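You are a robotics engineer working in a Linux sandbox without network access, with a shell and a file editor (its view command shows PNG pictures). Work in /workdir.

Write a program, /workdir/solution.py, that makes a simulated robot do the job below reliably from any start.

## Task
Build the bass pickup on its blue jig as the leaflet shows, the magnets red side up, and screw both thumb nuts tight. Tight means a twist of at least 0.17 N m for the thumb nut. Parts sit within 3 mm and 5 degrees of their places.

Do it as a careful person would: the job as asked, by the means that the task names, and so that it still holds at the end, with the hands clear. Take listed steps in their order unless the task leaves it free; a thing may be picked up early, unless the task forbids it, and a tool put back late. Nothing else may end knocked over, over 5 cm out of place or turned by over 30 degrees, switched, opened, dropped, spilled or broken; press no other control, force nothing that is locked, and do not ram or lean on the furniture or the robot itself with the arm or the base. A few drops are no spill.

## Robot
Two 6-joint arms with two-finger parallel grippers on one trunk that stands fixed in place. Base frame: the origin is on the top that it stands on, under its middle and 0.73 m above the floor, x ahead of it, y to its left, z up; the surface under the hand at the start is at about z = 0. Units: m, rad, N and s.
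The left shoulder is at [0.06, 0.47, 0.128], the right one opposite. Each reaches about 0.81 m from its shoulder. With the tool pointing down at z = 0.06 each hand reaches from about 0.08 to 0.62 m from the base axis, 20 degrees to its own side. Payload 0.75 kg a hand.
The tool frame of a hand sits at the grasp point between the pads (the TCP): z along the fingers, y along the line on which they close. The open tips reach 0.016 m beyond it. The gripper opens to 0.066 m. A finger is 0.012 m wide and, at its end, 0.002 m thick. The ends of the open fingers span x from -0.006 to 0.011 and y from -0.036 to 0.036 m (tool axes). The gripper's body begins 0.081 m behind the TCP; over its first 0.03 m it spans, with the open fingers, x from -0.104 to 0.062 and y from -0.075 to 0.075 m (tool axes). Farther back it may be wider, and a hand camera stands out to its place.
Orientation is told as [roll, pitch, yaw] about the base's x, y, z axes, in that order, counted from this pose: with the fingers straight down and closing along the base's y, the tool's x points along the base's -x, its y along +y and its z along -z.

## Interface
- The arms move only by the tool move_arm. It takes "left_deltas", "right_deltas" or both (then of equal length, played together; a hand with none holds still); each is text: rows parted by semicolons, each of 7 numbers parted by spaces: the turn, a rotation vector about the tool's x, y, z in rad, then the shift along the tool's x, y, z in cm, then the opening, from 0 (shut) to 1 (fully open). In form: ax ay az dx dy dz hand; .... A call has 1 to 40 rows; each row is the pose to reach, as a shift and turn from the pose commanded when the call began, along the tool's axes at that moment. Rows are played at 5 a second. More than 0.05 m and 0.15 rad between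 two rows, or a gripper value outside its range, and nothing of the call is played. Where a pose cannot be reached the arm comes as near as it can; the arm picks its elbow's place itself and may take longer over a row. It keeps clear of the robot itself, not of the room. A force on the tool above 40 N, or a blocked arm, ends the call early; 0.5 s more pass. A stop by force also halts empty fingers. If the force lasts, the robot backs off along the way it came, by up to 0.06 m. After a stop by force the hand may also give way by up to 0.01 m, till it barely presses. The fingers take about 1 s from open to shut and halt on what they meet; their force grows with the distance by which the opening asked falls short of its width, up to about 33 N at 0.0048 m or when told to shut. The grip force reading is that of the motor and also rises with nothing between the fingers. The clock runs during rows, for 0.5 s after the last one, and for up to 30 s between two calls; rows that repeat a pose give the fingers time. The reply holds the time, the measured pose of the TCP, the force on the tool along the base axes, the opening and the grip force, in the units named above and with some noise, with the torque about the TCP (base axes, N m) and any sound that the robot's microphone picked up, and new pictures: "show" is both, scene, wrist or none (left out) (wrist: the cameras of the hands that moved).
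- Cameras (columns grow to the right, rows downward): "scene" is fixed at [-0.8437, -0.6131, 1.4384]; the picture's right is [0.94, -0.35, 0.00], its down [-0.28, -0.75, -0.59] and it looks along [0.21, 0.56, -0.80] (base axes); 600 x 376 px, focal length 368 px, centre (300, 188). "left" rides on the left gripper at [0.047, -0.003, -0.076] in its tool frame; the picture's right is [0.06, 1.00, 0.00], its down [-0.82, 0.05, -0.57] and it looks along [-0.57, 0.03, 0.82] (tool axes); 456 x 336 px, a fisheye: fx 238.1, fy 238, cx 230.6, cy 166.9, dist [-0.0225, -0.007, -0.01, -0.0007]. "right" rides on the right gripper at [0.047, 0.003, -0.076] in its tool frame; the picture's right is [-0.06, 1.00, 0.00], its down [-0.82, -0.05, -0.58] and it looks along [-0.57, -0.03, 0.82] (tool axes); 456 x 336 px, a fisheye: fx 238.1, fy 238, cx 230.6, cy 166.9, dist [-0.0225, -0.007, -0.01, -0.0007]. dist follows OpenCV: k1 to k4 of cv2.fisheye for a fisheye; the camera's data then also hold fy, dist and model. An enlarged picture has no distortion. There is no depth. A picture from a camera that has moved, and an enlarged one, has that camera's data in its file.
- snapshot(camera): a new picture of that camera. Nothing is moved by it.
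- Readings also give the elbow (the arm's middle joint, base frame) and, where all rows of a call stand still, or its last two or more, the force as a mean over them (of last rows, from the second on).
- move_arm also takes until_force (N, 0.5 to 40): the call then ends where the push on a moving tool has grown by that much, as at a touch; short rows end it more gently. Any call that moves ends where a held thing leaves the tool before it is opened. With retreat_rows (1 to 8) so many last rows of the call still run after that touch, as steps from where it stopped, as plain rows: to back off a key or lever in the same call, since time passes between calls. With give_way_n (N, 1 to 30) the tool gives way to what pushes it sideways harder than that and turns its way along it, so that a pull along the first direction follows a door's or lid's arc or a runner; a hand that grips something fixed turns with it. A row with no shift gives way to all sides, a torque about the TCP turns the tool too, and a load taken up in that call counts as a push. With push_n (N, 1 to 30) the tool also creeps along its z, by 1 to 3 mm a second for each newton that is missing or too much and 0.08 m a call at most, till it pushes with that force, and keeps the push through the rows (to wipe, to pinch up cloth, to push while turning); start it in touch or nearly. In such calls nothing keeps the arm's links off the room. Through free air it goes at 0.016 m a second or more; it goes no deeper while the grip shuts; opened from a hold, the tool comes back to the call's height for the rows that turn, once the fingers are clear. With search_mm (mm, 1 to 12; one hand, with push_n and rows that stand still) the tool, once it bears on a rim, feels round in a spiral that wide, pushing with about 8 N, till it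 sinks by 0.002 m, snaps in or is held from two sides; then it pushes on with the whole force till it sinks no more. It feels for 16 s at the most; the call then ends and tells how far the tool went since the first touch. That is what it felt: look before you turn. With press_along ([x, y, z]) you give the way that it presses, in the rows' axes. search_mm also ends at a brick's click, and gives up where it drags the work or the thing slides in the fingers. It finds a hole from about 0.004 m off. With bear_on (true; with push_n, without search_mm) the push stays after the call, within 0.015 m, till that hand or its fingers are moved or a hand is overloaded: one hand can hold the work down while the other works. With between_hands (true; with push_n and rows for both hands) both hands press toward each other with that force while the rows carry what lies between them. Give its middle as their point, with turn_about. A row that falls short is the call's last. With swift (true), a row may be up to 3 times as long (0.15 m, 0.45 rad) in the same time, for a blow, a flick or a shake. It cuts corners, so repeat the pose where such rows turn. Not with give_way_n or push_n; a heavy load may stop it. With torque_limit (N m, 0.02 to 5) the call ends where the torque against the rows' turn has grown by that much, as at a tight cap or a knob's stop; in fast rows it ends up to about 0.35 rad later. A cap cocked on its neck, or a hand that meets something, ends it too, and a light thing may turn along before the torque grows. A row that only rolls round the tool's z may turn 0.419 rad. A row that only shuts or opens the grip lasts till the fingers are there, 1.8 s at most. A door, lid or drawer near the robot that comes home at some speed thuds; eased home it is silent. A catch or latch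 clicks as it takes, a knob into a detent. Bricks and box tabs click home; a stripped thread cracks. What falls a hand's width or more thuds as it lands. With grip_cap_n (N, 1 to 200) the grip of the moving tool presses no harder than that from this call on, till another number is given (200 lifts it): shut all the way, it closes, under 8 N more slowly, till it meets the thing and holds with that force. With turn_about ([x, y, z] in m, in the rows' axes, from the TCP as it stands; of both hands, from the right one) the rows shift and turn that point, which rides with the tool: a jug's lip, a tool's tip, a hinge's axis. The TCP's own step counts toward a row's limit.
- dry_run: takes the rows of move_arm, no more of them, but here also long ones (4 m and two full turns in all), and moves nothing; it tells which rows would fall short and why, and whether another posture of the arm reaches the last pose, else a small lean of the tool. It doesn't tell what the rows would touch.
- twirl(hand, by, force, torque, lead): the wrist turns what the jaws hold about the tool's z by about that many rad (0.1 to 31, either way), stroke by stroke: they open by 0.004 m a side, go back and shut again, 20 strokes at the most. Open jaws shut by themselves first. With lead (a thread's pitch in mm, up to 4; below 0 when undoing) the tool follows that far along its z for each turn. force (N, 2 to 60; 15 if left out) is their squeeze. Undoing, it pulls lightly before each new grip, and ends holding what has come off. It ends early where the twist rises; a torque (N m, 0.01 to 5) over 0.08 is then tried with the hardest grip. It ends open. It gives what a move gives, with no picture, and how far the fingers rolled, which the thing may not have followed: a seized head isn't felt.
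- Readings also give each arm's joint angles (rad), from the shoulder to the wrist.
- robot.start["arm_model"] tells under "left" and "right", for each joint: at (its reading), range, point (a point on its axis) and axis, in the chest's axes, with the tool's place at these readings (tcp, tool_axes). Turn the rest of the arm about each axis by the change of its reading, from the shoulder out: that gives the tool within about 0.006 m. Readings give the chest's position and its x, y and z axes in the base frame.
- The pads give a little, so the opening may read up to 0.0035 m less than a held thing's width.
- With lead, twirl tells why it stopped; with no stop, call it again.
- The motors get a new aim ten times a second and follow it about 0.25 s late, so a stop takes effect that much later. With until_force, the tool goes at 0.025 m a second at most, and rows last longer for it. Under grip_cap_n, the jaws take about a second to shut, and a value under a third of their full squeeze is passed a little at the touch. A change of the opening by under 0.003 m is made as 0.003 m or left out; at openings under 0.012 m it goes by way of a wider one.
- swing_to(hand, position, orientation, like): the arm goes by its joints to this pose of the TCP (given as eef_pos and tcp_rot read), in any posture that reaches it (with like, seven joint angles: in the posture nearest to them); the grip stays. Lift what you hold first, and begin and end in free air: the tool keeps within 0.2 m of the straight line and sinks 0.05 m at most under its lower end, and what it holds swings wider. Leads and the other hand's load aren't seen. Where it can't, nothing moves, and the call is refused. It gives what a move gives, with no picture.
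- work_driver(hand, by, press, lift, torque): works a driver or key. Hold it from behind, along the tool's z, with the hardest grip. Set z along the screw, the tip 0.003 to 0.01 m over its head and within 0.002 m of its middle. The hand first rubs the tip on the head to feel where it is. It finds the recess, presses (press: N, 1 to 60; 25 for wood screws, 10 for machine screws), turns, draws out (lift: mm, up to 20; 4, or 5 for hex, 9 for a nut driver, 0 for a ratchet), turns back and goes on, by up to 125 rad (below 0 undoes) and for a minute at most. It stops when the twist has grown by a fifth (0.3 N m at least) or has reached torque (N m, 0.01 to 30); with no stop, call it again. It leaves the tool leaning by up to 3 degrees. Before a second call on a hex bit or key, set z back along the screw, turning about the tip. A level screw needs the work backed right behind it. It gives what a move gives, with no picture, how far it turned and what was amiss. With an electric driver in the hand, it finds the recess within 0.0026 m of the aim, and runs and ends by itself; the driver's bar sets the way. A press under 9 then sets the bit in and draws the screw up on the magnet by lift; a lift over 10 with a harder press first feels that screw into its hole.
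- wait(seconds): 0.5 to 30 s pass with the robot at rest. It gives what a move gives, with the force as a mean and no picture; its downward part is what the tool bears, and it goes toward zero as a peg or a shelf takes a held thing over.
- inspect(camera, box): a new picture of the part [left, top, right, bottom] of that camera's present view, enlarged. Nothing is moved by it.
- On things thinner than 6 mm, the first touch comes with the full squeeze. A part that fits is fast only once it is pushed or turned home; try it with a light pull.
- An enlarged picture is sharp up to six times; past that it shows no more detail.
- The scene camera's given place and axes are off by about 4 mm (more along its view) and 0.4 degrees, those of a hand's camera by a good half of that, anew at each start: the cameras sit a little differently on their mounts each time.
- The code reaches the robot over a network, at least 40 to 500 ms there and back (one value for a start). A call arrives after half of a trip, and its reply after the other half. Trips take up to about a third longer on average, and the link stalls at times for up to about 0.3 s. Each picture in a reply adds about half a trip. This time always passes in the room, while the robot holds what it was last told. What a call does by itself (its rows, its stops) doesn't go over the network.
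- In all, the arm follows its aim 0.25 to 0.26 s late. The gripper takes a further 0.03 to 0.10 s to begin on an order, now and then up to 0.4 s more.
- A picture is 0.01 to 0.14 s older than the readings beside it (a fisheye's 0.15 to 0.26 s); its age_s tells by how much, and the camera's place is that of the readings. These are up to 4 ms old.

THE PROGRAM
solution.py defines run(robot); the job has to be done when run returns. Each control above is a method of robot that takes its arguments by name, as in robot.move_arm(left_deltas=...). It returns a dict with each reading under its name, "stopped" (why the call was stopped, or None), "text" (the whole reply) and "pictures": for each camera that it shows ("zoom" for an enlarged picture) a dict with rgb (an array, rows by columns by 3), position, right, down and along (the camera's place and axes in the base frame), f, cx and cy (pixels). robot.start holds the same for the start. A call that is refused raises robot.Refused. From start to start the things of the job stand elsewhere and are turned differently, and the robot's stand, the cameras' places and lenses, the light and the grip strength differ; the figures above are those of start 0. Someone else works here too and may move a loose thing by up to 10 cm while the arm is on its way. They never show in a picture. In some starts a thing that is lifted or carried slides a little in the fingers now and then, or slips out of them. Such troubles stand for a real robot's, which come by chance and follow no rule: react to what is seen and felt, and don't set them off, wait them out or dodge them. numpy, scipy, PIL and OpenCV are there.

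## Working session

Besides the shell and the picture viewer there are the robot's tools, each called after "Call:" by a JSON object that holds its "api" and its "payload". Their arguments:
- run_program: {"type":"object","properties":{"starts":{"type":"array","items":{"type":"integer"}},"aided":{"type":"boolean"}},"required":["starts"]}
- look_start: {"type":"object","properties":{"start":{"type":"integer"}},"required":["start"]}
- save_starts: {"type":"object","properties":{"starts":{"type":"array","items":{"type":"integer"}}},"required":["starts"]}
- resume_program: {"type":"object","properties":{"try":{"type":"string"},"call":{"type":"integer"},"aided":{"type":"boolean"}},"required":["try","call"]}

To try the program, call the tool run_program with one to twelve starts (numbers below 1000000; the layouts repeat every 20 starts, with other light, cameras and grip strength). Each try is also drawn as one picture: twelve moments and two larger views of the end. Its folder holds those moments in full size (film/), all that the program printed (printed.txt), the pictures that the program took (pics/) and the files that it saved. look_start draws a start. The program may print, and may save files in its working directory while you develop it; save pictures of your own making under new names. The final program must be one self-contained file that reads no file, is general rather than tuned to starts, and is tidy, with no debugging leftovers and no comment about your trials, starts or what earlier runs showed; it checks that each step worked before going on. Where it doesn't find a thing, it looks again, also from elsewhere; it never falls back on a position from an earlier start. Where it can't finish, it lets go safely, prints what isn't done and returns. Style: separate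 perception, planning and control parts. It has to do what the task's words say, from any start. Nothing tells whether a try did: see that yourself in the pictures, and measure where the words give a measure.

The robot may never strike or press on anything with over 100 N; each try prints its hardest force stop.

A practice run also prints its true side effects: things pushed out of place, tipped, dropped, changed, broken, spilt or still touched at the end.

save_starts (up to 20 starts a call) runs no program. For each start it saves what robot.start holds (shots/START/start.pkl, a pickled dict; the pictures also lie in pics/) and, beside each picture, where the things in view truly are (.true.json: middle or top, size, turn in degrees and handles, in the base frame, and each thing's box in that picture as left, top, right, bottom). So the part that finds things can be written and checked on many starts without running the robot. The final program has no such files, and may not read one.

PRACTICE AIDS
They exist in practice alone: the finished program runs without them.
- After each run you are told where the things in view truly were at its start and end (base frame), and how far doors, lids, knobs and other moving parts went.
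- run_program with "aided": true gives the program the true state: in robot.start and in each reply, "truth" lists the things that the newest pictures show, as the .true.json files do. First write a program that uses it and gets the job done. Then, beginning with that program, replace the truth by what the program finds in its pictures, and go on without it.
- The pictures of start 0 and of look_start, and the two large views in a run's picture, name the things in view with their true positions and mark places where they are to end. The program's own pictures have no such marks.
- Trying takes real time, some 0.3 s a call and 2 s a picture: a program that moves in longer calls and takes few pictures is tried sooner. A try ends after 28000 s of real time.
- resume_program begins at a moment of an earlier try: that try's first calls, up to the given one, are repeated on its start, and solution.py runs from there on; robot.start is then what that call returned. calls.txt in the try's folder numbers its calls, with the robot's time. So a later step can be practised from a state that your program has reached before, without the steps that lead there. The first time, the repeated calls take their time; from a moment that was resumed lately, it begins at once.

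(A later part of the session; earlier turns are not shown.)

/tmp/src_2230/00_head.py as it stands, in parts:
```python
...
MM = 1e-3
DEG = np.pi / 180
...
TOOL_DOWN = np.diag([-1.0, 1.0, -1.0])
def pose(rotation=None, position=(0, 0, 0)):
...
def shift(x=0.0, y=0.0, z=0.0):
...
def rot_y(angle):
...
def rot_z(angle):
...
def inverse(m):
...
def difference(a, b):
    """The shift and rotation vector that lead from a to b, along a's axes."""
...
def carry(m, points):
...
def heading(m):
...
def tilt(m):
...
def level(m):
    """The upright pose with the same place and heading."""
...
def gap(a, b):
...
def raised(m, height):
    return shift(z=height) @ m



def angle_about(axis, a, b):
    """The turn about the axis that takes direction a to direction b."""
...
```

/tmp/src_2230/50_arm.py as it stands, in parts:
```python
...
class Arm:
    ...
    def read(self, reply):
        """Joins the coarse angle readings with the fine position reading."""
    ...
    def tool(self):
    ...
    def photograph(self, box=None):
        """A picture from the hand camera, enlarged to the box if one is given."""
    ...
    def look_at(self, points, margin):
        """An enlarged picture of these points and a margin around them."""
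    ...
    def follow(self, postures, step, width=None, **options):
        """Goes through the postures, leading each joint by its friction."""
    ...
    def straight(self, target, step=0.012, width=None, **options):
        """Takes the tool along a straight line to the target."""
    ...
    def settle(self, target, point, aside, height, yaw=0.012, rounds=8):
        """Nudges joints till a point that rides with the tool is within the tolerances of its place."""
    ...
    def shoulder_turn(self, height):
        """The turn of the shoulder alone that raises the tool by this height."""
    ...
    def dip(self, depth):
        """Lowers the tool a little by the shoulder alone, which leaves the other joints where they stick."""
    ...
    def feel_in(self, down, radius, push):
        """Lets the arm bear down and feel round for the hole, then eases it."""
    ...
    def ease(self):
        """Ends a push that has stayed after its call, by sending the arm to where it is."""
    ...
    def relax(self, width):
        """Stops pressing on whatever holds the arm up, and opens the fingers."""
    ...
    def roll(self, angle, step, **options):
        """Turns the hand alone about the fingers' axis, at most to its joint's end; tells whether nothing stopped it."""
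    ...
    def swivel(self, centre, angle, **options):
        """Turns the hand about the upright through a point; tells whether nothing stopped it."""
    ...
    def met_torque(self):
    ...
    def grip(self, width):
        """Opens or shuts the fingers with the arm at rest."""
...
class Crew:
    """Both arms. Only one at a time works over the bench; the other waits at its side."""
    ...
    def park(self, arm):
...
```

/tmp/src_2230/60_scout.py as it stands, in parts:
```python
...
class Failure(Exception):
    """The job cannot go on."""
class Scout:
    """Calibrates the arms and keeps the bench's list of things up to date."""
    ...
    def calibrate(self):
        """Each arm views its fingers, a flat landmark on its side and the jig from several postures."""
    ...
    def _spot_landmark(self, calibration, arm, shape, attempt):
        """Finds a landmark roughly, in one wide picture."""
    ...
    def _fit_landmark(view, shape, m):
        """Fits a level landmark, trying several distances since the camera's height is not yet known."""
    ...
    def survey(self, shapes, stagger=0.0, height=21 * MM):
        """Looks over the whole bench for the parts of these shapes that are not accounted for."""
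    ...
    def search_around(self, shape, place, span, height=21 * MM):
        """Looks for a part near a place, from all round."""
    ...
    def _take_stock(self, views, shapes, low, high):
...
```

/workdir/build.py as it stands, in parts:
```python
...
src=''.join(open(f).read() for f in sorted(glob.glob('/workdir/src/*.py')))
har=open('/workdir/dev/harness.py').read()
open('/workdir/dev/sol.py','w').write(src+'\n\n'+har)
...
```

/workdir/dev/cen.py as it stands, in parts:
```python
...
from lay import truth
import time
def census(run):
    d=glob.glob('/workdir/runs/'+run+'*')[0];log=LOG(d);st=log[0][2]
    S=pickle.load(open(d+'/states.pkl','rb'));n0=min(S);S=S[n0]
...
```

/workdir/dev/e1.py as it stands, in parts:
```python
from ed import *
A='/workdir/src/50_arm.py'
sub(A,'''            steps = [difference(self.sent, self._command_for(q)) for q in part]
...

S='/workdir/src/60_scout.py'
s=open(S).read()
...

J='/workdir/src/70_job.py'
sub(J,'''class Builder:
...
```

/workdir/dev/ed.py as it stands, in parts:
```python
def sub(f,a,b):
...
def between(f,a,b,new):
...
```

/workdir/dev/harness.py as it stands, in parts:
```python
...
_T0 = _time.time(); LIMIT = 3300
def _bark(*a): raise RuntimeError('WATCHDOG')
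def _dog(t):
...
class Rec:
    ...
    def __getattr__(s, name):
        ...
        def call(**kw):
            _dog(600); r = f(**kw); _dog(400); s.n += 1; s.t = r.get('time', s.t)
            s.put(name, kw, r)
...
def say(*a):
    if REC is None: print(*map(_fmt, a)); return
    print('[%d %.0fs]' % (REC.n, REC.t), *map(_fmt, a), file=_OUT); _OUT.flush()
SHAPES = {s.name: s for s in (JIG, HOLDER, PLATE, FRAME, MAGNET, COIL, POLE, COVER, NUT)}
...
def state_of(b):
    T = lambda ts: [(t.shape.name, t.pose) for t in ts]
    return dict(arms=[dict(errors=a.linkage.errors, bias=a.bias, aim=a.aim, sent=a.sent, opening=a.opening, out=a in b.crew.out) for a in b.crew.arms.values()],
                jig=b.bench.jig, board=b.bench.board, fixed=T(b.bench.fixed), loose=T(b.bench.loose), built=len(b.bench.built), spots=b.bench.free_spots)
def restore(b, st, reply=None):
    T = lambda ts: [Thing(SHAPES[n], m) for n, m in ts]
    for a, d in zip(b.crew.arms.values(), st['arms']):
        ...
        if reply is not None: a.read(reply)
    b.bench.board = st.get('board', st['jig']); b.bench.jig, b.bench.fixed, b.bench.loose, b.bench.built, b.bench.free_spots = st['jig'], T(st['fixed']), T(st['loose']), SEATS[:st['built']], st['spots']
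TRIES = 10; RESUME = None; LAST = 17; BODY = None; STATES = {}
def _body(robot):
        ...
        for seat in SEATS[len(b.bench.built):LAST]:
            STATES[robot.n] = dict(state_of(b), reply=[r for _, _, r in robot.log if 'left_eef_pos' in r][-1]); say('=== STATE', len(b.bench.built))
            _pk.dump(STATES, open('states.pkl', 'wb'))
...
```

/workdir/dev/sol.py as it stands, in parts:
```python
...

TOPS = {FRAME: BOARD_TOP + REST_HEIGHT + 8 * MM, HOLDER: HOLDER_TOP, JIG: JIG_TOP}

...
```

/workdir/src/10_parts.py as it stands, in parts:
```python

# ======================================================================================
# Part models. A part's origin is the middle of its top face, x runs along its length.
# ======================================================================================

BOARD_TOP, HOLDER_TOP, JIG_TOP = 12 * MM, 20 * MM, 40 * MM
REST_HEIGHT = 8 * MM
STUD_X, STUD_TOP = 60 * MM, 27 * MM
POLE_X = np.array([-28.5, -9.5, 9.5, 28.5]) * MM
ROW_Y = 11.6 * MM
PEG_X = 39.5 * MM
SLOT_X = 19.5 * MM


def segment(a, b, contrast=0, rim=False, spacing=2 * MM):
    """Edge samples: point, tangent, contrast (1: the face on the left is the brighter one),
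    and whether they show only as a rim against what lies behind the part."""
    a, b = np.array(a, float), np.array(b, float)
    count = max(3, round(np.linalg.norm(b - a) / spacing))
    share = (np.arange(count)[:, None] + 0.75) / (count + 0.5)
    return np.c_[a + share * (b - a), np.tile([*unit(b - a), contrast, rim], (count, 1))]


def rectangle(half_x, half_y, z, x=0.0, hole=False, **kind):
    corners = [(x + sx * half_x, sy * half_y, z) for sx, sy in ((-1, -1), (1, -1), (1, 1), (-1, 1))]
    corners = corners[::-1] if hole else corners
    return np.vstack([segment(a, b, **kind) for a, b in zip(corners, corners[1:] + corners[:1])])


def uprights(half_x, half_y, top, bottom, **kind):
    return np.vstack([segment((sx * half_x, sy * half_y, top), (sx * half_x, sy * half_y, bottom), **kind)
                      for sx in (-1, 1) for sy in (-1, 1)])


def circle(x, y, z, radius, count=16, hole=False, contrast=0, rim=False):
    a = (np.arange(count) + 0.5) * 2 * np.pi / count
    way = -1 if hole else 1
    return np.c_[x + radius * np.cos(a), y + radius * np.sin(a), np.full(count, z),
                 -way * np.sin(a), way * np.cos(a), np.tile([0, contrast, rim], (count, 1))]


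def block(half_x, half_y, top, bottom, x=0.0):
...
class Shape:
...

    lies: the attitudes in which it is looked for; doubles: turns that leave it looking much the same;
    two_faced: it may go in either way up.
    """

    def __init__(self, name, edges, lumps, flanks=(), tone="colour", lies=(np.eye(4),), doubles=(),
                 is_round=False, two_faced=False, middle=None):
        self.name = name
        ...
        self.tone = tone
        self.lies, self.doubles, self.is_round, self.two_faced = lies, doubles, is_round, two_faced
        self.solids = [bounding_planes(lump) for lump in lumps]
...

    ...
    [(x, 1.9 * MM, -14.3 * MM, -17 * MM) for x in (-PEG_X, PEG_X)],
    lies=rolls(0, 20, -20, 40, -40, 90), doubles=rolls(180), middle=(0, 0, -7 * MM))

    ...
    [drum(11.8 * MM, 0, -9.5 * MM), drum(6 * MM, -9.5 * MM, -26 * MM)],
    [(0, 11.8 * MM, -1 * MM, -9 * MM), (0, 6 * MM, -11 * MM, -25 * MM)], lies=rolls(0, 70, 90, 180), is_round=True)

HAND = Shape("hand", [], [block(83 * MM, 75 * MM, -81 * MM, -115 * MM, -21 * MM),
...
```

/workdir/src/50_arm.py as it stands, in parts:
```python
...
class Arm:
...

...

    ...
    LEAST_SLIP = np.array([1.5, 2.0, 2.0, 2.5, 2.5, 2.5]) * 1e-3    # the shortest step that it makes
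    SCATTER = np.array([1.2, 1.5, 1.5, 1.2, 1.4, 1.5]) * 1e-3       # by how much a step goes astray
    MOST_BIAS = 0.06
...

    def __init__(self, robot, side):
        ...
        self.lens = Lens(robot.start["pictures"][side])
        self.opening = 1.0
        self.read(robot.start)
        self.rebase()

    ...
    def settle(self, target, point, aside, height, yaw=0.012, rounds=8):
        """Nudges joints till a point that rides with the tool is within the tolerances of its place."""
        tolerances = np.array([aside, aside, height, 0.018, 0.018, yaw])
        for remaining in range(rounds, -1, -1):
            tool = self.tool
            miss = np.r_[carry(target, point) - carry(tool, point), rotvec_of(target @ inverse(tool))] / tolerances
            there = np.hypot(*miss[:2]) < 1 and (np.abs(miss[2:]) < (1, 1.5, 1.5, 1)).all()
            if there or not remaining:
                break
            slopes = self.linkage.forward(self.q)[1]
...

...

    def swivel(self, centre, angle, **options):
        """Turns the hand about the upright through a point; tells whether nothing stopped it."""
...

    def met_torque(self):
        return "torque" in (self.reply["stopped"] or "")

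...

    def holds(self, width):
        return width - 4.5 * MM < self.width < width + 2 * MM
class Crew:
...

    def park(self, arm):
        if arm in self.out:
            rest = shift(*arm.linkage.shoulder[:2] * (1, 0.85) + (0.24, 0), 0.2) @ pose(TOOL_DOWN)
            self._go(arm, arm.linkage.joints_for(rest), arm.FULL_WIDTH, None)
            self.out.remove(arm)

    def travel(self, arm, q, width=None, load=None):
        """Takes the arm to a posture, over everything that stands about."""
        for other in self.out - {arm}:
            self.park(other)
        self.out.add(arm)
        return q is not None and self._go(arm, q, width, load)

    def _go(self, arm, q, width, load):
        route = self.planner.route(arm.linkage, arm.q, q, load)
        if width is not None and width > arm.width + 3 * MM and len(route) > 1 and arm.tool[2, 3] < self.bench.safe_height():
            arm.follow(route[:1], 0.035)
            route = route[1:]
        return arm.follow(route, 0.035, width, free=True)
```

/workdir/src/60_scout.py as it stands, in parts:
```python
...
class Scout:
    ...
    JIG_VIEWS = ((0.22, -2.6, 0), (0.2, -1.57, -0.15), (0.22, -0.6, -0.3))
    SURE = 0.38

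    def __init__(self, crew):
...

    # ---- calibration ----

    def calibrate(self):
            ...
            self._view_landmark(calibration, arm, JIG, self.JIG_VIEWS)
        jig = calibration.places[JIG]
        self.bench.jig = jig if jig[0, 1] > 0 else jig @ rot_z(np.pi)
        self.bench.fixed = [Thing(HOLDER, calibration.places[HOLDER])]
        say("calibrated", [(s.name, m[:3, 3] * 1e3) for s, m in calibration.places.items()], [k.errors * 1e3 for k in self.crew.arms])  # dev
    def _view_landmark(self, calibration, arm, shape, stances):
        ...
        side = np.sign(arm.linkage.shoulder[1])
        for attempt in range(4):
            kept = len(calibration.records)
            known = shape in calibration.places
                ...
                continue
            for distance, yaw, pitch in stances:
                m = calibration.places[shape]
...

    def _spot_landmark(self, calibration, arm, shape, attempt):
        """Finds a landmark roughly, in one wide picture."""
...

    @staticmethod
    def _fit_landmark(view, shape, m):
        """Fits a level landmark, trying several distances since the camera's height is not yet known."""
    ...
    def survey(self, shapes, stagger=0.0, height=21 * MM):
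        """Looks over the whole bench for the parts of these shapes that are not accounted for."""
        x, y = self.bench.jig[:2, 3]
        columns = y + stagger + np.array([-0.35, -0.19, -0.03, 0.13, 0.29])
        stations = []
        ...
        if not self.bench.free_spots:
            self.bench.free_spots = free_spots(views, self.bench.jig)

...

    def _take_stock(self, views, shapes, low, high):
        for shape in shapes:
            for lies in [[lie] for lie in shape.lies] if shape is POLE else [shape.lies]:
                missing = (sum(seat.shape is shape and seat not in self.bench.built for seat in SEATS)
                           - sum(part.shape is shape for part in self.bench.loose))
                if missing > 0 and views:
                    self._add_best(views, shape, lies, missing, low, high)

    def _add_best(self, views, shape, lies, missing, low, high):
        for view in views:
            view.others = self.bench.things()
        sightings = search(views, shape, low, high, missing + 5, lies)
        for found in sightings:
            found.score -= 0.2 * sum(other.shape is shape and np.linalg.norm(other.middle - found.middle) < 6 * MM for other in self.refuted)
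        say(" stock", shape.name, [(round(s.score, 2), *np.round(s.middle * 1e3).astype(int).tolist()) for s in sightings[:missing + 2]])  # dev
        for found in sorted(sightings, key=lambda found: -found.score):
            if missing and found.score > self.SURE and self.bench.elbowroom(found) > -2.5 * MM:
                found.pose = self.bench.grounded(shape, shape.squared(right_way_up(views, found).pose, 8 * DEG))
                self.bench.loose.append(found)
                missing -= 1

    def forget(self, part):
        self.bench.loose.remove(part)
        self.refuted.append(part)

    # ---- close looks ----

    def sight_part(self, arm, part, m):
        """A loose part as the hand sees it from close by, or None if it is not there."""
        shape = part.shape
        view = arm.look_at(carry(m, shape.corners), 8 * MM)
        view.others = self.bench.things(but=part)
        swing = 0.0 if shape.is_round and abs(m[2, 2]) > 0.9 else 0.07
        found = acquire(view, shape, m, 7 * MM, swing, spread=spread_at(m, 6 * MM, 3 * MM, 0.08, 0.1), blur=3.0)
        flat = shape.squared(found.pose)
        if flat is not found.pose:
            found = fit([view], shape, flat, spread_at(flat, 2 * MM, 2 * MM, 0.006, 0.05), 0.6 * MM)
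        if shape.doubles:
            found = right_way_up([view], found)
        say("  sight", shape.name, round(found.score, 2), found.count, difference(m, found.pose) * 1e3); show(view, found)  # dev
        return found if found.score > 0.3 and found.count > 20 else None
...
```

```bash
cd /workdir/dev; cat > e.py <<'E'
from ed import *
S='60_scout.py'
between(S,"    SURE = 0.38\n","    # ---- calibration ----","""    LIKELY, CLEAR, SURE = 0.38, 0.45, 0.55      # scores of sightings
    STAGGERS = (0.05, -0.05, 0.0)               # by how much the stations shift when a survey is repeated

    def __init__(self, crew):
        self.crew, self.bench, self.planner = crew, crew.bench, crew.planner
        self.letdowns = []
        self.surveys = Counter()

""")
between(S,"        jig = calibration.places[JIG]\n","        self.bench.fixed =","        self.bench.place_jig(calibration.places[JIG])\n")
between(S,"        for attempt in range(4):\n            kept","            for distance, yaw, pitch in stances:","""        for x, y in ((0.3, 0.0), (0.36, 0.06), (0.26, -0.06), (0.33, 0.12)):
            kept = len(calibration.records)
            known = shape in calibration.places
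            if not known:
                m = self._spot(arm, shape, (x, side * (y + (0.06 if shape is JIG else 0.21))))
                if m is None:
                    continue
                calibration.places[shape] = m
""")
between(S,"    def _spot_landmark(self","    @staticmethod\n    def _fit_landmark","""    def _spot(self, arm, shape, place):
        \"\"\"A landmark's rough pose, from one wide picture around the place; None if it does not show.\"\"\"
        self.crew.travel(arm, self.planner.viewpoint(arm.linkage, np.r_[place, BOARD_TOP], 0.29, 0, row=85), 0.04)
        view = arm.photograph((100, 0, 360, 190))
        foot = np.r_[place, TOPS[shape] + shape.lowest(np.eye(4))]
        rough = search([view], shape, foot - (0.12, 0.14, 0), foot + (0.12, 0.14, 0), 4)
        found = max((self._fit_landmark(view, shape, level(s.pose)) for s in rough), key=lambda s: s.score, default=None)
        say(" spot", shape.name, [round(s.score, 2) for s in rough], found.score, found.pose[:3, 3] * 1e3); show(view, found)  # dev
        if found is None or found.score < 0.3:
            return None
        return raised(level(found.pose), TOPS[shape] - found.pose[2, 3])

    def find_jig(self, arm):
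        \"\"\"Finds the jig anew, in case it has been pushed or moved.\"\"\"
        m = self._spot(arm, JIG, self.bench.jig[:2, 3])
        if m is not None:
            self.bench.place_jig(m)

""")
sub(S,"        x, y = self.bench.jig[:2, 3]\n        columns","        x, y = self.bench.board[:2, 3]\n        columns")
sub(S,"free_spots(views, self.bench.jig)","free_spots(views, self.bench.board)")
between(S,"    def _take_stock(self","TOPS = {",'''    def _take_stock(self, views, shapes, low, high):
        for shape in shapes:
            for lies in [[lie] for lie in shape.lies] if shape is POLE else [shape.lies]:
                missing = (sum(seat.shape is shape and seat not in self.bench.built for seat in SEATS)
                           - sum(self.trust(part) > self.SURE for part in self._listed(shape)))
                if missing > 0 and views:
                    self._add_best(views, shape, lies, missing, low, high)

    def _add_best(self, views, shape, lies, missing, low, high):
        for view in views:
            view.others = self.bench.things()
        sightings = sorted(search(views, shape, low, high, 10 + 5 * missing, lies, self.bench.admits), key=self.trust, reverse=True)
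        say(" stock", shape.name, [(round(self.trust(s), 2), *np.round(s.middle * 1e3).astype(int).tolist()) for s in sightings[:missing + 2]])  # dev
        for found in sightings:
            if missing and found.score > self.LIKELY and self.bench.admits(found):
                found.pose = self.bench.grounded(shape, shape.squared(right_way_up(views, found).pose, 8 * DEG))
                self.bench.loose.append(found)
                missing -= 1

    def _listed(self, shape):
        return [part for part in self.bench.loose if part.shape is shape]

    def trust(self, part):
        """A part's score, less what earlier failures at that place take off."""
        return part.score - 0.2 * sum(other.shape is part.shape and np.linalg.norm(other.middle - part.middle) < 6 * MM
                                      for other in self.letdowns)

    def candidates(self, shape):
        """The loose parts of a shape, after a survey if there is no likely one. Of those that are sure, the tilted
        and the ones near the trunk come first, as the later seats allow fewer grasps."""
        if all(self.trust(part) < self.LIKELY for part in self._listed(shape)) and self.surveys[shape] < len(self.STAGGERS):
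            self.survey([shape], self.STAGGERS[self.surveys[shape]], self.bench.safe_height())
            self.surveys[shape] += 1
        return sorted(self._listed(shape),
                      key=lambda part: (-min(self.trust(part), self.SURE), part.middle[0] + abs(part.pose[2, 2])))

    def doubt(self, part):
        self.letdowns.append(Thing(part.shape, part.pose))

    def look_again(self, part):
        """Strikes a part that is not as listed; one that was surely there is looked for around its place."""
        self.bench.loose.remove(part)
        was_sure = self.trust(part) > self.SURE
        self.doubt(part)
        if was_sure:
            self.search_around(part.shape, part.middle, 0.11, max(21 * MM, part.middle[2]))

    # ---- close looks ----

    def sight_part(self, arm, part, m):
        """A loose part as the hand sees it from close by, or None if it is not there."""
        shape = part.shape
        view = arm.look_at(carry(m, shape.corners), 8 * MM)
        view.others = self.bench.things(but=part)
        swing = 0.0 if shape.is_round and abs(m[2, 2]) > 0.9 else 0.07

        def attempt(tip):
            start = shape.turned(m, tip)
            return acquire(view, shape, start, 7 * MM, swing, spread=spread_at(start, 6 * MM, 3 * MM, 0.08, 0.1), blur=3.0)

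        found = attempt(np.eye(4))
        if found.score < 0.8 and shape.tips:
            found = max([found, *map(attempt, shape.tips)], key=Sighting.support)
        flat = shape.squared(found.pose)
        if flat is not found.pose:
            found = fit([view], shape, flat, spread_at(flat, 2 * MM, 2 * MM, 0.006, 0.05), 0.6 * MM)
        if shape.doubles:
            found = right_way_up([view], found)
        say("  sight", shape.name, round(found.score, 2), found.count, difference(m, found.pose) * 1e3); show(view, found)  # dev
        return found if found.score > self.CLEAR and found.count > 20 else None

    def sight_jig(self, view, seat, jig, screens, span):
        """The jig, judged by the part that guides this seat; it keeps the given pose if that does not show."""
        shape, offset = (JIG, np.eye(4)) if seat.guide is None else (seat.guide.shape, seat.guide.offset)
        view.others = self.bench.stack(jig, but=[seat.guide]) + screens
        spread = spread_at(jig, span, min(span / 2, 2.5 * MM), 0.005, 3 * max(span, 5 * MM))
        found = acquire(view, shape, jig @ offset, span, 12 * (span - 5 * MM) * (span > 5 * MM), spread=spread)
        say("  stack", shape.name, round(found.score, 2), found.count, difference(jig @ offset, found.pose) * 1e3)  # dev
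        self.last = found  # dev
        return Thing(JIG, found.pose @ inverse(offset) if found.score > self.LIKELY else jig, found.score)

    def sight_held(self, view, load, span, screens):
        """The part in the hand, in the tool's frame; it keeps the given pose if it does not show."""
        view.others = screens
        m, axes = view.tool @ load.pose, load.pose[:3, :3] ** 2
        spread = np.sqrt(np.r_[np.square([span, 0.5 * MM, span]) @ axes, np.square([0.03, 30 * span, 0.03]) @ axes])
        found = acquire(view, load.shape, m, span, 60 * span, view.tool[:3, 1], spread)
        say("  held", load.shape.name, round(found.score, 2), found.count, difference(m, found.pose) * 1e3)  # dev
        self.last_held = found  # dev
        return Thing(load.shape, inverse(view.tool) @ found.pose if found.score > self.LIKELY else load.pose, found.score)

    def sight_fit(self, arm, seat, jig, span):
        """The jig and the held part in one picture, so that the arm's own errors drop out."""
        corners = carry(arm.tool @ arm.load.pose, seat.shape.corners)
        view = arm.look_at(np.vstack([corners, self._surroundings(seat, jig)]), 3 * MM + span)
        load = self.sight_held(view, arm.load, span, self.bench.stack(jig))
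        found = self.sight_jig(view, seat, jig, [Thing(seat.shape, view.tool @ load.pose)], span)
        show(view, self.last, self.last_held)  # dev
        return found, load

    @staticmethod
    def _surroundings(seat, jig):
        """What a picture has to show for the seat's guide to be found in it."""
        if seat.guide is None:
            return carry(jig, JIG.corners[JIG.corners[:, 0] * seat.offset[0, 3] >= 0])
        return carry(jig @ seat.offset, block(max(25 * MM, seat.shape.radius), 14 * MM, 0, -3 * MM))

    def sight_nut(self, arm, m):
        """The nut on its stud; it keeps the pose that it was last seen at if it does not show."""
        view = arm.look_at(carry(m, NUT.corners), 8 * MM)
        view.others = [thing for thing in self.bench.stack() if thing.shape is not NUT]
        spread = spread_at(m, 2 * MM, 3 * MM, 0.01, 0.015)
        found = max((acquire(view, NUT, raised(m, rise * MM), 3 * MM, spread=spread) for rise in (1, -1.5)), key=Sighting.support)
        say("  nut", round(found.score, 2), found.count, (found.pose - m)[:3, 3] * 1e3, "in tool", (inverse(arm.tool) @ found.pose)[:3, 3] * 1e3); show(view, found)  # dev
        return level(found.pose) if found.score > self.LIKELY else m

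    # ---- checks of what has been built ----

    def check(self, arm, seats, jig):
        """Checks that the seats hold their parts, from more sides where in doubt. A seat that does not
        counts as empty again, and its part is looked for."""
        seen = {seat: [] for seat in seats}
        for yaw in (None, 0.0, 1.57, -1.57, 0.8):
            if yaw is not None:
                middle = carry(jig, np.mean([seat.offset[:3, 3] for seat in seats], axis=0))
                self.crew.travel(arm, self.planner.viewpoint(arm.linkage, middle, 0.15, yaw), arm.FULL_WIDTH)
            view = arm.look_at(np.vstack([self._surroundings(seat, jig) for seat in seats]), 6 * MM)
            for seat in seats:
                seen[seat].append(self._sight_seated(view, seat, jig))
            seats = [seat for seat in seats if not self._bear_out(seen[seat], seat)]
            if not seats:
                return
        for seat in seats:
            self.bench.built.remove(seat)
        for seat in seats:
            best = max(seen[seat], key=Sighting.support)
            if best.score > self.SURE and best.pose[2, 3] > 0:
                self.bench.loose.append(replace(best, pose=self.bench.jig @ seat.offset @ best.pose))
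            else:
                self.search_around(seat.shape, carry(jig, seat.offset[:3, 3]), 0.07, self.bench.safe_height())

    def _sight_seated(self, view, seat, jig):
        """What shows in a seat or over it, with its pose in the seat's frame."""
        jig = self.sight_jig(view, seat, jig, [], 3 * MM).pose
        m = jig @ seat.offset
        view.others = self.bench.stack(jig, but=[seat])
        spread = spread_at(m, 0.6 * MM, 3 * MM, 0.03, 0.015)
        fits = [fit([view], seat.shape, raised(m, rise), spread, 1.2 * MM) for rise in np.arange(0, seat.entry + 2 * MM, 2 * MM)]
        found = fits[0] if fits[0].score > 0.8 else max(fits, key=Sighting.support)
        if seat.shape is MAGNET and redness([view], found.pose) <= 0:
            found.score = 0.0
        say("  seated", seat.shape.name, round(found.score, 2), found.count, difference(m, found.pose) * 1e3, SEATS.index(seat)); show(view, self.last, found)  # dev
        return replace(found, pose=inverse(m) @ found.pose)

    def _bear_out(self, sightings, seat):
        """Whether one good sighting or two fair ones show a part at home in its seat."""
        scores = [found.score for found in sightings
                  if found.count > 12 and np.hypot(*found.pose[:2, 3]) < 2.5 * MM and tilt(found.pose) < 3 * DEG
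                  and abs(found.pose[2, 3]) < min(2.2 * MM, 0.4 * seat.entry)]
        return sum(2 if score > 0.7 else score > self.SURE for score in scores) >= 2


''')
sub('00_head.py',"import time\n","import time\nfrom collections import Counter\n")
sub('00_head.py',"    return shift(z=height) @ m\n\n\n\n","    return shift(z=height) @ m\n\n\n")
sub('10_parts.py',"""    two_faced: it may go in either way up.
""","""    tips: turns by which it may have toppled a little; two_faced: it may go in either way up.
""")
sub('10_parts.py',"doubles=(),\n                 is_round","doubles=(), tips=(),\n                 is_round")
sub('10_parts.py',"self.lies, self.doubles, self.is_round, self.two_faced = lies, doubles, is_round, two_faced","self.lies, self.doubles, self.tips = lies, doubles, tips\n        self.is_round, self.two_faced = is_round, two_faced")
sub('10_parts.py',"doubles=rolls(180), middle","doubles=rolls(180), tips=rolls(20, -20), middle")
sub('10_parts.py',"lies=rolls(0, 70, 90, 180), is_round","lies=rolls(0, 70, 90, 180),\n    tips=[rot_y(20 * DEG), rot_y(-20 * DEG)], is_round")

A='50_arm.py'
sub(A,"SCATTER = np.array([1.2, 1.5, 1.5, 1.2, 1.4, 1.5])","SCATTER = np.array([1.5, 2.2, 2.2, 2.0, 2.5, 2.2])")
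sub(A,"""        self.opening = 1.0
        self.read""","""        self.opening = 1.0
        self.load = None        # the part in the hand, in the tool's frame
        self.read""")
sub(A,"""        tolerances = np.array([aside, aside, height, 0.018, 0.018, yaw])
""","""        tolerances = np.array([aside, aside, height, 0.018, 0.018, yaw])
        hopeless = gap(self.tool @ shift(*point), target @ shift(*point)) + 3.5 * MM
""")
sub(A,"""            if there or not remaining:
""","""            if there or not remaining or np.linalg.norm((miss * tolerances)[:3]) > hopeless:
""")
between(A,"    def swivel(self","    def met_torque","")
sub(A,"""    def holds(self, width):""","""    def let_go(self, width, pressing=True):
        \"\"\"Opens the fingers to this width and draws them back.\"\"\"
        (self.relax if pressing else self.grip)(width)
        self.load = None
        self.straight(self.tool @ shift(z=-STANDOFF), 7 * MM)

    def holds(self, width):""")
between(A,"    def park(self, arm):","",'''    def park(self, arm):
        if arm in self.out:
            rest = shift(*arm.linkage.shoulder[:2] * (1, 0.85) + (0.24, 0), 0.2) @ pose(TOOL_DOWN)
            if self._go(arm, arm.linkage.joints_for(rest), arm.FULL_WIDTH):
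                self.out.remove(arm)

    def travel(self, arm, q, width=None):
        """Takes the arm to a posture, over everything that stands about; an empty hand opens to the width."""
        for other in self.out - {arm}:
            self.park(other)
        self.out.add(arm)
        return q is not None and self._go(arm, q, width)

    def _go(self, arm, q, width):
        route = self.planner.route(arm.linkage, arm.q, q, arm.load)
        width = None if arm.load else width
        if width is not None and width > arm.width + 3 * MM and len(route) > 1 and arm.tool[2, 3] < self.bench.safe_height():
            arm.follow(route[:1], 0.035)
            route = route[1:]
        return arm.follow(route, 0.035, width, free=True)
''')
open('/workdir/src/70_job.py','w').write('''

# ======================================================================================
# The job
# ======================================================================================

class Fitting:
    """A held part on its way into its seat. Heights count from where it is to sit."""

    ABOVE = 3 * MM      # how high over its guide the part is lined up

    def __init__(self, arm, scout, move):
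        self.arm, self.scout, self.move, self.seat = arm, scout, move, move.seat
        self.jig = scout.bench.jig
        self.offset = inverse(self.jig) @ move.place.pose
        self.aside = self.seat.aside if move.place.drop else 0.0

    def look(self, *spans):
        """Measures the part and its seat, more widely while one is unclear; tells whether the seat showed."""
        for span in spans:
            jig, self.arm.load = self.scout.sight_fit(self.arm, self.seat, self.jig, span)
            self.jig = jig.pose
            if min(jig.score, self.arm.load.score) > Scout.SURE:
                break
        return jig.score > Scout.CLEAR

    def tool_at(self, height, aside=0.0):
        return self.jig @ shift(0, aside, height) @ self.offset @ inverse(self.arm.load.pose)

    def part_on_jig(self):
        return inverse(self.jig) @ self.arm.tool @ self.arm.load.pose

    def height(self):
        return self.part_on_jig()[2, 3] - self.offset[2, 3]

    def feet(self):
        """The points that enter first, in the part's frame."""
        shape = self.seat.shape
        half = 0.0 if shape.is_round else 0.85 * shape.corners[:, 0].max()
        return np.array([(x, 0, 0) for x in (-half, half)]) + shape.middle + self.offset[2, :3] * (shape.lowest(np.eye(4)) - shape.middle[2])

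    def miss(self):
        """How far the part's worse end is beside its guide."""
        return np.hypot(*(carry(self.part_on_jig(), self.feet()) - carry(self.offset, self.feet()))[:, :2].T).max()

    def lowest_height(self):
        """The height at which the part is home or the fingers can follow no farther."""
        planned = self.move.place.drop + (self.offset @ self.move.grasp.tool)[2, 3]
        return max(self.seat.thread, planned - (self.offset @ inverse(self.arm.load.pose))[2, 3])

    def is_down(self):
        say("  in", self.height() * 1e3, self.lowest_height() * 1e3, self.miss() * 1e3)  # dev
        return self.height() < self.lowest_height() + 1.5 * MM

    def has_entered(self):
        """Whether both of the part's ends are in their guides."""
        return self.height() + abs(self.part_on_jig()[2, 0]) * 0.8 * self.seat.shape.radius < self.seat.entry - 2 * MM

    def line_up(self):
        """Brings the part just above its guide, so that the shoulder alone can lower it in; tells whether it is there."""
        arm, entry = self.arm, self.seat.entry
        arm.straight(self.tool_at(entry + self.ABOVE + 1 * MM, self.aside), 5 * MM, free=self.height() > entry)
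        self.look(1.5 * MM, 5 * MM)
        q = arm.linkage.joints_for(self.tool_at(entry))
        if q is not None:
            above = arm.linkage.true_tool(q + arm.shoulder_turn(self.ABOVE))
            foot = carry(arm.load.pose, self.feet().mean(axis=0))
            arm.settle(above, foot, 0.7 * MM, 1.8 * MM, 0.45 * MM / self.seat.shape.radius, 7)
        return self.miss() < (1.3 if self.aside else 2.0) * MM

    def lower(self):
        """Lowers the part, feeling for the way where it is held up; tells whether it went in."""
        arm = self.arm
        arm.dip(self.height() - max(self.lowest_height() - 2 * MM, self.seat.entry - 5 * MM))
        for _ in range(6):
            before = self.height()
            if not self.is_down():
                arm.straight(raised(arm.tool, -min(12 * MM, before - self.lowest_height() + 5 * MM)), 4 * MM)
            if not self.is_down() and self.height() > before - 7 * MM:
                arm.feel_in(-self.jig[:3, 2], 3 * MM, 5)
                if not self.is_down():
                    self.look(5 * MM)
                    if not self.has_entered() or self.height() > before - 1 * MM:
                        return False
            if self.is_down():
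                return True
        return False

    def lower_beside(self):
        """Lowers the part till a finger almost touches its neighbour; tells whether it will drop in from there."""
        for _ in range(3):
            excess = self.height() - self.lowest_height()
            if abs(excess) > 0.9 * MM:
                self.arm.dip(excess)
        self.look(1.5 * MM, 5 * MM)
        return self.is_down() and self.height() > self.lowest_height() - 2 * MM and self.miss() < 1.25 * MM

    def set_in(self):
        """One try at getting the part into its guide."""
        return self.line_up() and (self.lower_beside() if self.aside else self.lower())

    def let_go(self):
        if self.aside:
            self.arm.let_go(self.move.grasp.width + 3 * MM, pressing=False)
        else:
            self.arm.let_go(self.move.place.opening)


class Screwing:
    """A thumb nut on its stud, run down in long strokes of the wrist and tightened in short ones."""

    OPENING = 36 * MM
    DEPTH = 8 * MM      # how far the fingers reach down the nut's head
    SNUG = 0.08         # N m
    LIMITS = (0.24, 0.24, 0.24, 0.22, 0.2, 0.19, 0.18, 0.18)    # N m; lower only where the fingers slip first

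    def __init__(self, crew, scout, fitting):
        self.crew, self.scout, self.arm = crew, scout, fitting.arm
        self.seat_height = carry(fitting.jig, fitting.seat.offset[:3, 3])[2]
        self.nut = level(fitting.jig @ shift(z=fitting.seat.thread) @ fitting.seat.offset)
        self.arm.load = None
        self.found = self.snug = self.tight = False
        self.posture = None

    def screw_down(self):
        """Takes the nut as far as it goes; on a second call the hand first comes back to it."""
        if self.posture is not None:
            self.crew.travel(self.arm, self.posture, self.OPENING)
        self.snug = self.snug or self._run_down()
        self.tight = self.snug and self._tighten()
        self.arm.let_go(self.OPENING)
        self.posture = self.arm.q

    def _take_hold(self, roll_back, offset):
        """Lets go, turns the hand back and grips the nut anew, so far off the wrist's axis."""
        arm = self.arm
        arm.relax(self.OPENING)
        arm.roll(-roll_back, 0.4)
        for _ in range(3):
            self.nut = self.scout.sight_nut(arm, self.nut)
            target = (shift(*self.nut[:3, 3]) @ rot_z(heading(arm.tool) + np.pi) @ pose(TOOL_DOWN)
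                      @ shift(-offset, 0, self.DEPTH - FINGERTIP[2]))
            if gap(arm.tool, target) > 10 * MM:
                arm.straight(target, 5 * MM, free=True)
                continue
            arm.settle(target, FINGERTIP, 0.9 * MM, 1.1 * MM, 0.2, 4)
            arm.grip(0)
            self.found = arm.holds(TWIRLING_GRASP.width)
            if self.found:
                break
            arm.grip(self.OPENING)
        return self.found

    def _run_down(self):
        """Turns the nut till it bears on the cover; where it binds early, it is turned back first."""
        arm = self.arm
        for _ in range(14):
            if not self._take_hold(2 * np.pi, 0.4 * MM):
                return False
            if not arm.roll(2 * np.pi, 0.35, torque_limit=self.SNUG):
                stopped_by_torque = arm.met_torque()
                arm.ease()
                if stopped_by_torque and self.nut[2, 3] - self.seat_height < 3 * MM:
                    return True
                arm.roll(-np.pi, 0.35)
        return False

    def _tighten(self):
        """Twists the nut, held near the middle of the pads, till the wrist has met the torque twice."""
        arm, met = self.arm, 0
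        for limit in self.LIMITS:
            if met == 2 or not self._take_hold(1.1, 2.3 * MM):
                break
            q0 = arm.q[5]  # dev
            arm.roll(0.9, 0.2, torque_limit=limit)
            say("  TWIST", limit, arm.met_torque(), (arm.q[5] - q0) / DEG, arm.reply[arm.side + "_wrist_torque"][2], arm.reply[arm.side + "_grip_force"], nut_yaws())  # dev
            met += arm.met_torque()
            arm.ease()
        return met > 0


class Builder:
    """Fills the seats in the leaflet's order, checking each step and trying anew where one fails."""

    ATTEMPTS = 16       # moves and searches for one seat

    def __init__(self, robot):
        self.crew = Crew(robot)
        self.bench, self.planner = self.crew.bench, self.crew.planner
        self.scout = Scout(self.crew)
        self.move = None
        self.screwings = []

    def prepare(self):
        self.scout.calibrate()
        self.scout.survey([FRAME, COVER, PLATE, COIL, MAGNET, NUT, POLE])

    def empty_seats(self):
        return [seat for seat in SEATS if seat not in self.bench.built]

    def assemble(self):
        attempts = Counter()
        while self.empty_seats():
            seat = self.empty_seats()[0]
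            checkpoint(self)  # dev
            if attempts[seat] == self.ATTEMPTS:
                raise Failure("the %s did not go in" % seat.shape.name)
            self.planner.unrest = 0.1 * attempts[seat]
            attempts[seat] += 1
            try:
                self._work_on(seat)
            except Exception as trouble:    # a refused call or a fit gone wrong is one more failed attempt
                print("A step for the %s failed: %r" % (seat.shape.name, trouble))
                say(_tb.format_exc())  # dev
            self._empty_hands()

    def retighten(self):
        """Goes over the nuts again, since tightening the second one eases the first."""
        for screwing in self.screwings:
            if screwing is self.screwings[0] or not screwing.tight:
                screwing.screw_down()
        if not all(screwing.tight for screwing in self.screwings):
            raise Failure("a thumb nut could not be shown to be tight")

    def finish(self):
        self._empty_hands()
        for arm in self.crew.arms.values():
            self.crew.park(arm)

    def _work_on(self, seat):
        """Moves a part into the seat or nearer to it; where none can be taken, looks again."""
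        parts = self.scout.candidates(seat.shape)
        for part in parts:
            self.move = move = self.planner.plan(part, seat)
            if move:
                say("MOVE", seat.shape.name, SEATS.index(seat), part.middle * 1e3, describe(self, move))  # dev
                arm = self.crew.arms[move.linkage]
                if self._pick(arm, part):
                    return self._build_in(arm) if move.seat else self._set_down(arm, move.place)
                return None
        say("  NO PLAN", [(part.middle * 1e3, tilt(part.pose) / DEG) for part in parts])  # dev
        return self.scout.look_again(parts[0]) if parts else None

    # ---- taking and putting down ----

    def _pick(self, arm, part):
        """Looks at the part from close by, takes it and lifts it."""
        shape, grasp, pick = part.shape, self.move.grasp, self.move.pick
        if not self.crew.travel(arm, arm.linkage.joints_for(pick.pose @ grasp.tool @ shift(z=-STANDOFF)), pick.opening):
            return False
        found = self.scout.sight_part(arm, part, pick.pose)
        if found is None:
            self.scout.look_again(part)
            return False
        part.pose, part.score = self.bench.grounded(shape, found.pose), found.score
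        change = difference(pick.pose, part.pose)
        if np.linalg.norm(change[:3]) > 6 * MM or np.linalg.norm(change[3:]) > 8 * DEG:
            return False
        if not self._close_on(arm, found.pose @ grasp.tool, 0.1 if shape.is_round else 0.02):
            self.scout.doubt(part)
            return False
        self.bench.loose.remove(part)
        arm.load = Thing(shape, inverse(grasp.tool))
        arm.straight(raised(arm.tool, self.bench.lift_for(part)), 7 * MM)
        return self._still_holds(arm)

    def _close_on(self, arm, target, yaw_tolerance):
        """Takes the fingers to the target and shuts them; they draw back unless they hold the part."""
        above = target @ shift(z=-7 * MM)
        arm.straight(above, free=True)
        arm.settle(above, FINGERTIP, 1.2 * MM, 2 * MM, yaw_tolerance, 4)
        arm.straight(target, 5 * MM)
        arm.settle(target, FINGERTIP, 0.9 * MM, 0.7 * MM, yaw_tolerance, 5)
        if gap(arm.tool @ shift(*FINGERTIP), target @ shift(*FINGERTIP)) < 2.5 * MM:
            arm.grip(0)
            say("  gripped", arm.width * 1e3, arm.reply[arm.side + "_grip_force"], difference(target, arm.tool) * 1e3)  # dev
            if arm.holds(self.move.grasp.width):
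                return True
            arm.grip(self.move.pick.opening)
        arm.straight(target @ shift(z=-STANDOFF))
        return False

    def _still_holds(self, arm):
        """Whether the part is still in the hand; if not, it is looked for below."""
        if arm.holds(self.move.grasp.width):
            return True
        say("  LOST", arm.width * 1e3)  # dev
        shape, arm.load = arm.load.shape, None
        self.scout.search_around(shape, carry(arm.tool, FINGERTIP), 0.11, self.bench.safe_height())
        return False

    def _carry(self, arm, tool):
        for _ in range(3):
            arrived = self.crew.travel(arm, arm.linkage.joints_for(tool))
            if not self._still_holds(arm):
                return False
            if arrived:
                break
        return True

    def _set_down(self, arm, stance):
        """Stands the held part on the bench."""
        shape = arm.load.shape
        if not self._carry(arm, raised(stance.pose @ self.move.grasp.tool, 12 * MM)):
            return
        view = arm.look_at(carry(arm.tool @ arm.load.pose, shape.corners), 8 * MM)
        held = self.scout.sight_held(view, arm.load, 5 * MM, []).pose
        show(view, self.scout.last_held)  # dev
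        above = raised(stance.pose @ inverse(held), 4 * MM)
        arm.straight(above, 5 * MM, free=True)
        arm.settle(above, held[:3, 3], 3 * MM, 1.5 * MM, 0.1, 3)
        for _ in range(4):
            height = arm.tool[2, 3]
            arm.dip(2.5 * MM)
            if height - arm.tool[2, 3] < 1.2 * MM and shape.lowest(arm.tool @ held) < shape.lowest(stance.pose) + 2.5 * MM:
                break
        say("  set down", (arm.tool @ held)[:3, 3] * 1e3, stance.pose[:3, 3] * 1e3)  # dev
        self.bench.loose.append(Thing(shape, self.bench.grounded(shape, shape.squared(arm.tool @ held))))
        arm.let_go(stance.opening)

    def _empty_hands(self):
        """Puts a part that is still held back where it was taken."""
        for arm in self.crew.arms.values():
            if arm.load:
                arm.straight(raised(arm.tool, self.bench.lift_for(Thing(arm.load.shape, arm.tool @ arm.load.pose))), 5 * MM)
                self._set_down(arm, self.move.pick)

    # ---- building in ----

    def _build_in(self, arm):
        """Carries the held part to its seat, sets it in and checks that it sits there."""
        seat, fitting = self.move.seat, Fitting(arm, self.scout, self.move)
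        for searched in (False, True):
            if not self._carry(arm, fitting.tool_at(seat.entry + HOVER, fitting.aside)):
                return
            if fitting.look(5 * MM, 10 * MM) or searched:
                break
            self.scout.find_jig(arm)
            fitting.jig = self.bench.jig
        for _ in range(7):
            went_in = fitting.set_in()
            if not self._still_holds(arm):
                return
            if went_in:
                self.bench.place_jig(fitting.jig)
                self.bench.built.append(seat)
                return self._screw_on(fitting) if seat.thread else self._leave_in(fitting)

    def _leave_in(self, fitting):
        """Lets the part go and checks it; after the last of its kind, checks them all."""
        fitting.let_go()
        kind = [seat for seat in SEATS if seat.shape is fitting.seat.shape]
        complete = all(seat in self.bench.built for seat in kind)
        self.scout.check(fitting.arm, kind if complete else [fitting.seat], fitting.jig)

    def _screw_on(self, fitting):
        screwing = Screwing(self.crew, self.scout, fitting)
        screwing.screw_down()
        if screwing.found or screwing.snug:
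            self.screwings.append(screwing)
        else:
            self.bench.built.remove(fitting.seat)
            self.scout.search_around(NUT, screwing.nut[:3, 3], 0.09, self.bench.safe_height())


def run(robot):
    builder = Builder(robot)
    try:
        builder.prepare()
        builder.assemble()
        builder.retighten()
    except (Failure, robot.Refused) as trouble:
        print("Not finished: %s. Not built in: %s." % (trouble, ", ".join(seat.shape.name for seat in builder.empty_seats()) or "nothing"))
    builder.finish()
''')
H='/workdir/dev/harness.py'
s=open(H).read();i=s.index("TRIES = 10;")
s=s[:i]+'''TRIES = 16; RESUME = None; LAST = 18; BODY = None; STATES = {}
class Halt(BaseException): pass
def nut_yaws(): return [(t['yaw'], round(t['centre'][1] * 1e3)) for t in (REC.truth or []) if t['name'] == 'thumb nut' and t['centre'][2] > 0.05]
def checkpoint(b):
    if REC is None: return
    STATES[REC.n] = dict(state_of(b), reply={k: v for k, v in REC.last.items() if k != 'pictures'}); say('=== STATE', len(b.bench.built))
    _pk.dump(STATES, open('states.pkl', 'wb')); _pk.dump((SLIPS, SHOWN), open('extra.pkl', 'wb'))
    if len(b.bench.built) >= LAST: raise Failure('LAST')
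def _body(robot):
    Builder.ATTEMPTS = TRIES
    if RESUME:
        start, n, st = _pk.loads(_zl.decompress(_b64.b64decode(RESUME))); reply = robot.start
        if 'left_eef_pos' not in reply: reply = st['reply']
        robot.start = start; robot.n = n; robot.put('start', {}, start); robot.put('resume', dict(n=n), reply); robot.last = reply; b = Builder(robot); restore(b, st, reply)
    else:
        robot.put('start', {}, robot.start); b = Builder(robot)
    try:
        if not RESUME: b.prepare()
        if BODY: return BODY(b)
        b.assemble(); checkpoint(b); b.retighten()
    except Failure as failure:
        say('FAILURE', failure); print('Not finished:', failure)
    b.finish()
def run(robot):
    global _OUT, REC, _T0
    _T0 = _time.time()
    _OUT = open('dev.txt', 'w'); REC = Rec(robot); t = _time.time(); _dog(900)
    try: _body(REC)
    except BaseException: say(_tb.format_exc()); print(_tb.format_exc()[-300:])
    _sg.alarm(0); say('real %.0f s, cpu %.0f s, %d MB' % (_time.time() - t, _time.process_time(), _rs.getrusage(0).ru_maxrss / 1024))
    _pk.dump((SLIPS, SHOWN), open('extra.pkl', 'wb')); _pk.dump(STATES, open('states.pkl', 'wb'))
'''
s=s.replace("raise RuntimeError('WATCHDOG')","raise Halt('WATCHDOG')").replace("_dog(600); r = f(**kw); _dog(400)","_dog(900); r = f(**kw); _dog(900)")
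s=s.replace("built=len(b.bench.built)","built=[SEATS.index(q) for q in b.bench.built]").replace("SEATS[:st['built']]","(SEATS[:st['built']] if isinstance(st['built'], int) else [SEATS[k] for k in st['built']])")
s=s.replace("T = lambda ts: [(t.shape.name, t.pose) for t in ts]","T = lambda ts: [(t.shape.name, t.pose, t.score) for t in ts]").replace("[Thing(SHAPES[n], m) for n, m in ts]","[Thing(SHAPES[n], *m) for n, *m in ts]")
s=s.replace("print('[%d %.0fs]' % (REC.n, REC.t), *map","print('[%d %.0fs]' % (REC.n, REC.t), *map")
s=s.replace("say('=== STATE', len(b.bench.built))","say('=== STATE', len(b.bench.built), 'real', round(_time.time() - _T0))")
open(H,'w').write(s)
E
python3 e.py; cd ..; python3 build.py; cd dev; cat > b.py <<'E'
from cen import *
import resource
for run in ('016_start8','015_start7','016_start5'):
    b,V,T=census(run);bench=b.bench;bench.loose=[]
    x,y=bench.jig[:2,3];t0=time.time()
    b.scout._take_stock(V,[FRAME, COVER, PLATE, COIL, MAGNET, NUT, POLE],np.array([0.08,y-.47,0]),np.array([x+.2,y+.42,.021]))
    print(run,time.time()-t0,resource.getrusage(0).ru_maxrss/1024,len(free_spots(V,bench.jig)),len(bench.free_spots))
    print([(t.shape.name[-4:],round(t.score,2),int(1e3*min(np.linalg.norm(q['at']-t.middle) for q in truth_of(T,t.shape.name)))) for t in bench.loose])
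E
python3 b.py | cut -c1-520
```

```text
Traceback (most recent call last):
  File "/workdir/dev/e.py", line 43, in <module>
    between(S,"    def _take_stock(self","TOPS = {",'''    def _take_stock(self, views, shapes, low, high):
    ~~~~~~~^^^^^^^^^^^^^^^^^^^^^^^^^^^^^^^^^^^^^^^^^^^^^^^^^^^^^^^^^^^^^^^^^^^^^^^^^^^^^^^^^^^^^^^^^^^^^^^^
  File "/workdir/dev/ed.py", line 7, in between
    s=open(f).read(); assert s.count(a)==1,(f,a,s.count(a)); i=s.index(a); j=s.index(b,i) if b else len(s); open(f,'w').write(s[:i]+new+s[j:])
                                                                             ~~~~~~~^^^^^
ValueError: substring not found
Traceback (most recent call last):
  File "/workdir/dev/b.py", line 4, in <module>
    b,V,T=census(run);bench=b.bench;bench.loose=[]
          ~~~~~~^^^^^
  File "/workdir/dev/cen.py", line 9, in census
    b=Builder(R);restore(b,S);arms={a.side:a for a in b.crew.arms.values()};V=[];n=0
  File "/workdir/dev/sol.py", line 1897, in __init__
    self.scout = Scout(self.crew)
                 ~~~~~^^^^^^^^^^^
  File "/workdir/dev/sol.py", line 1557, in __init__
    self.surveys = Counter()
                   ^^^^^^^
NameError: name 'Counter' is not defined
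```

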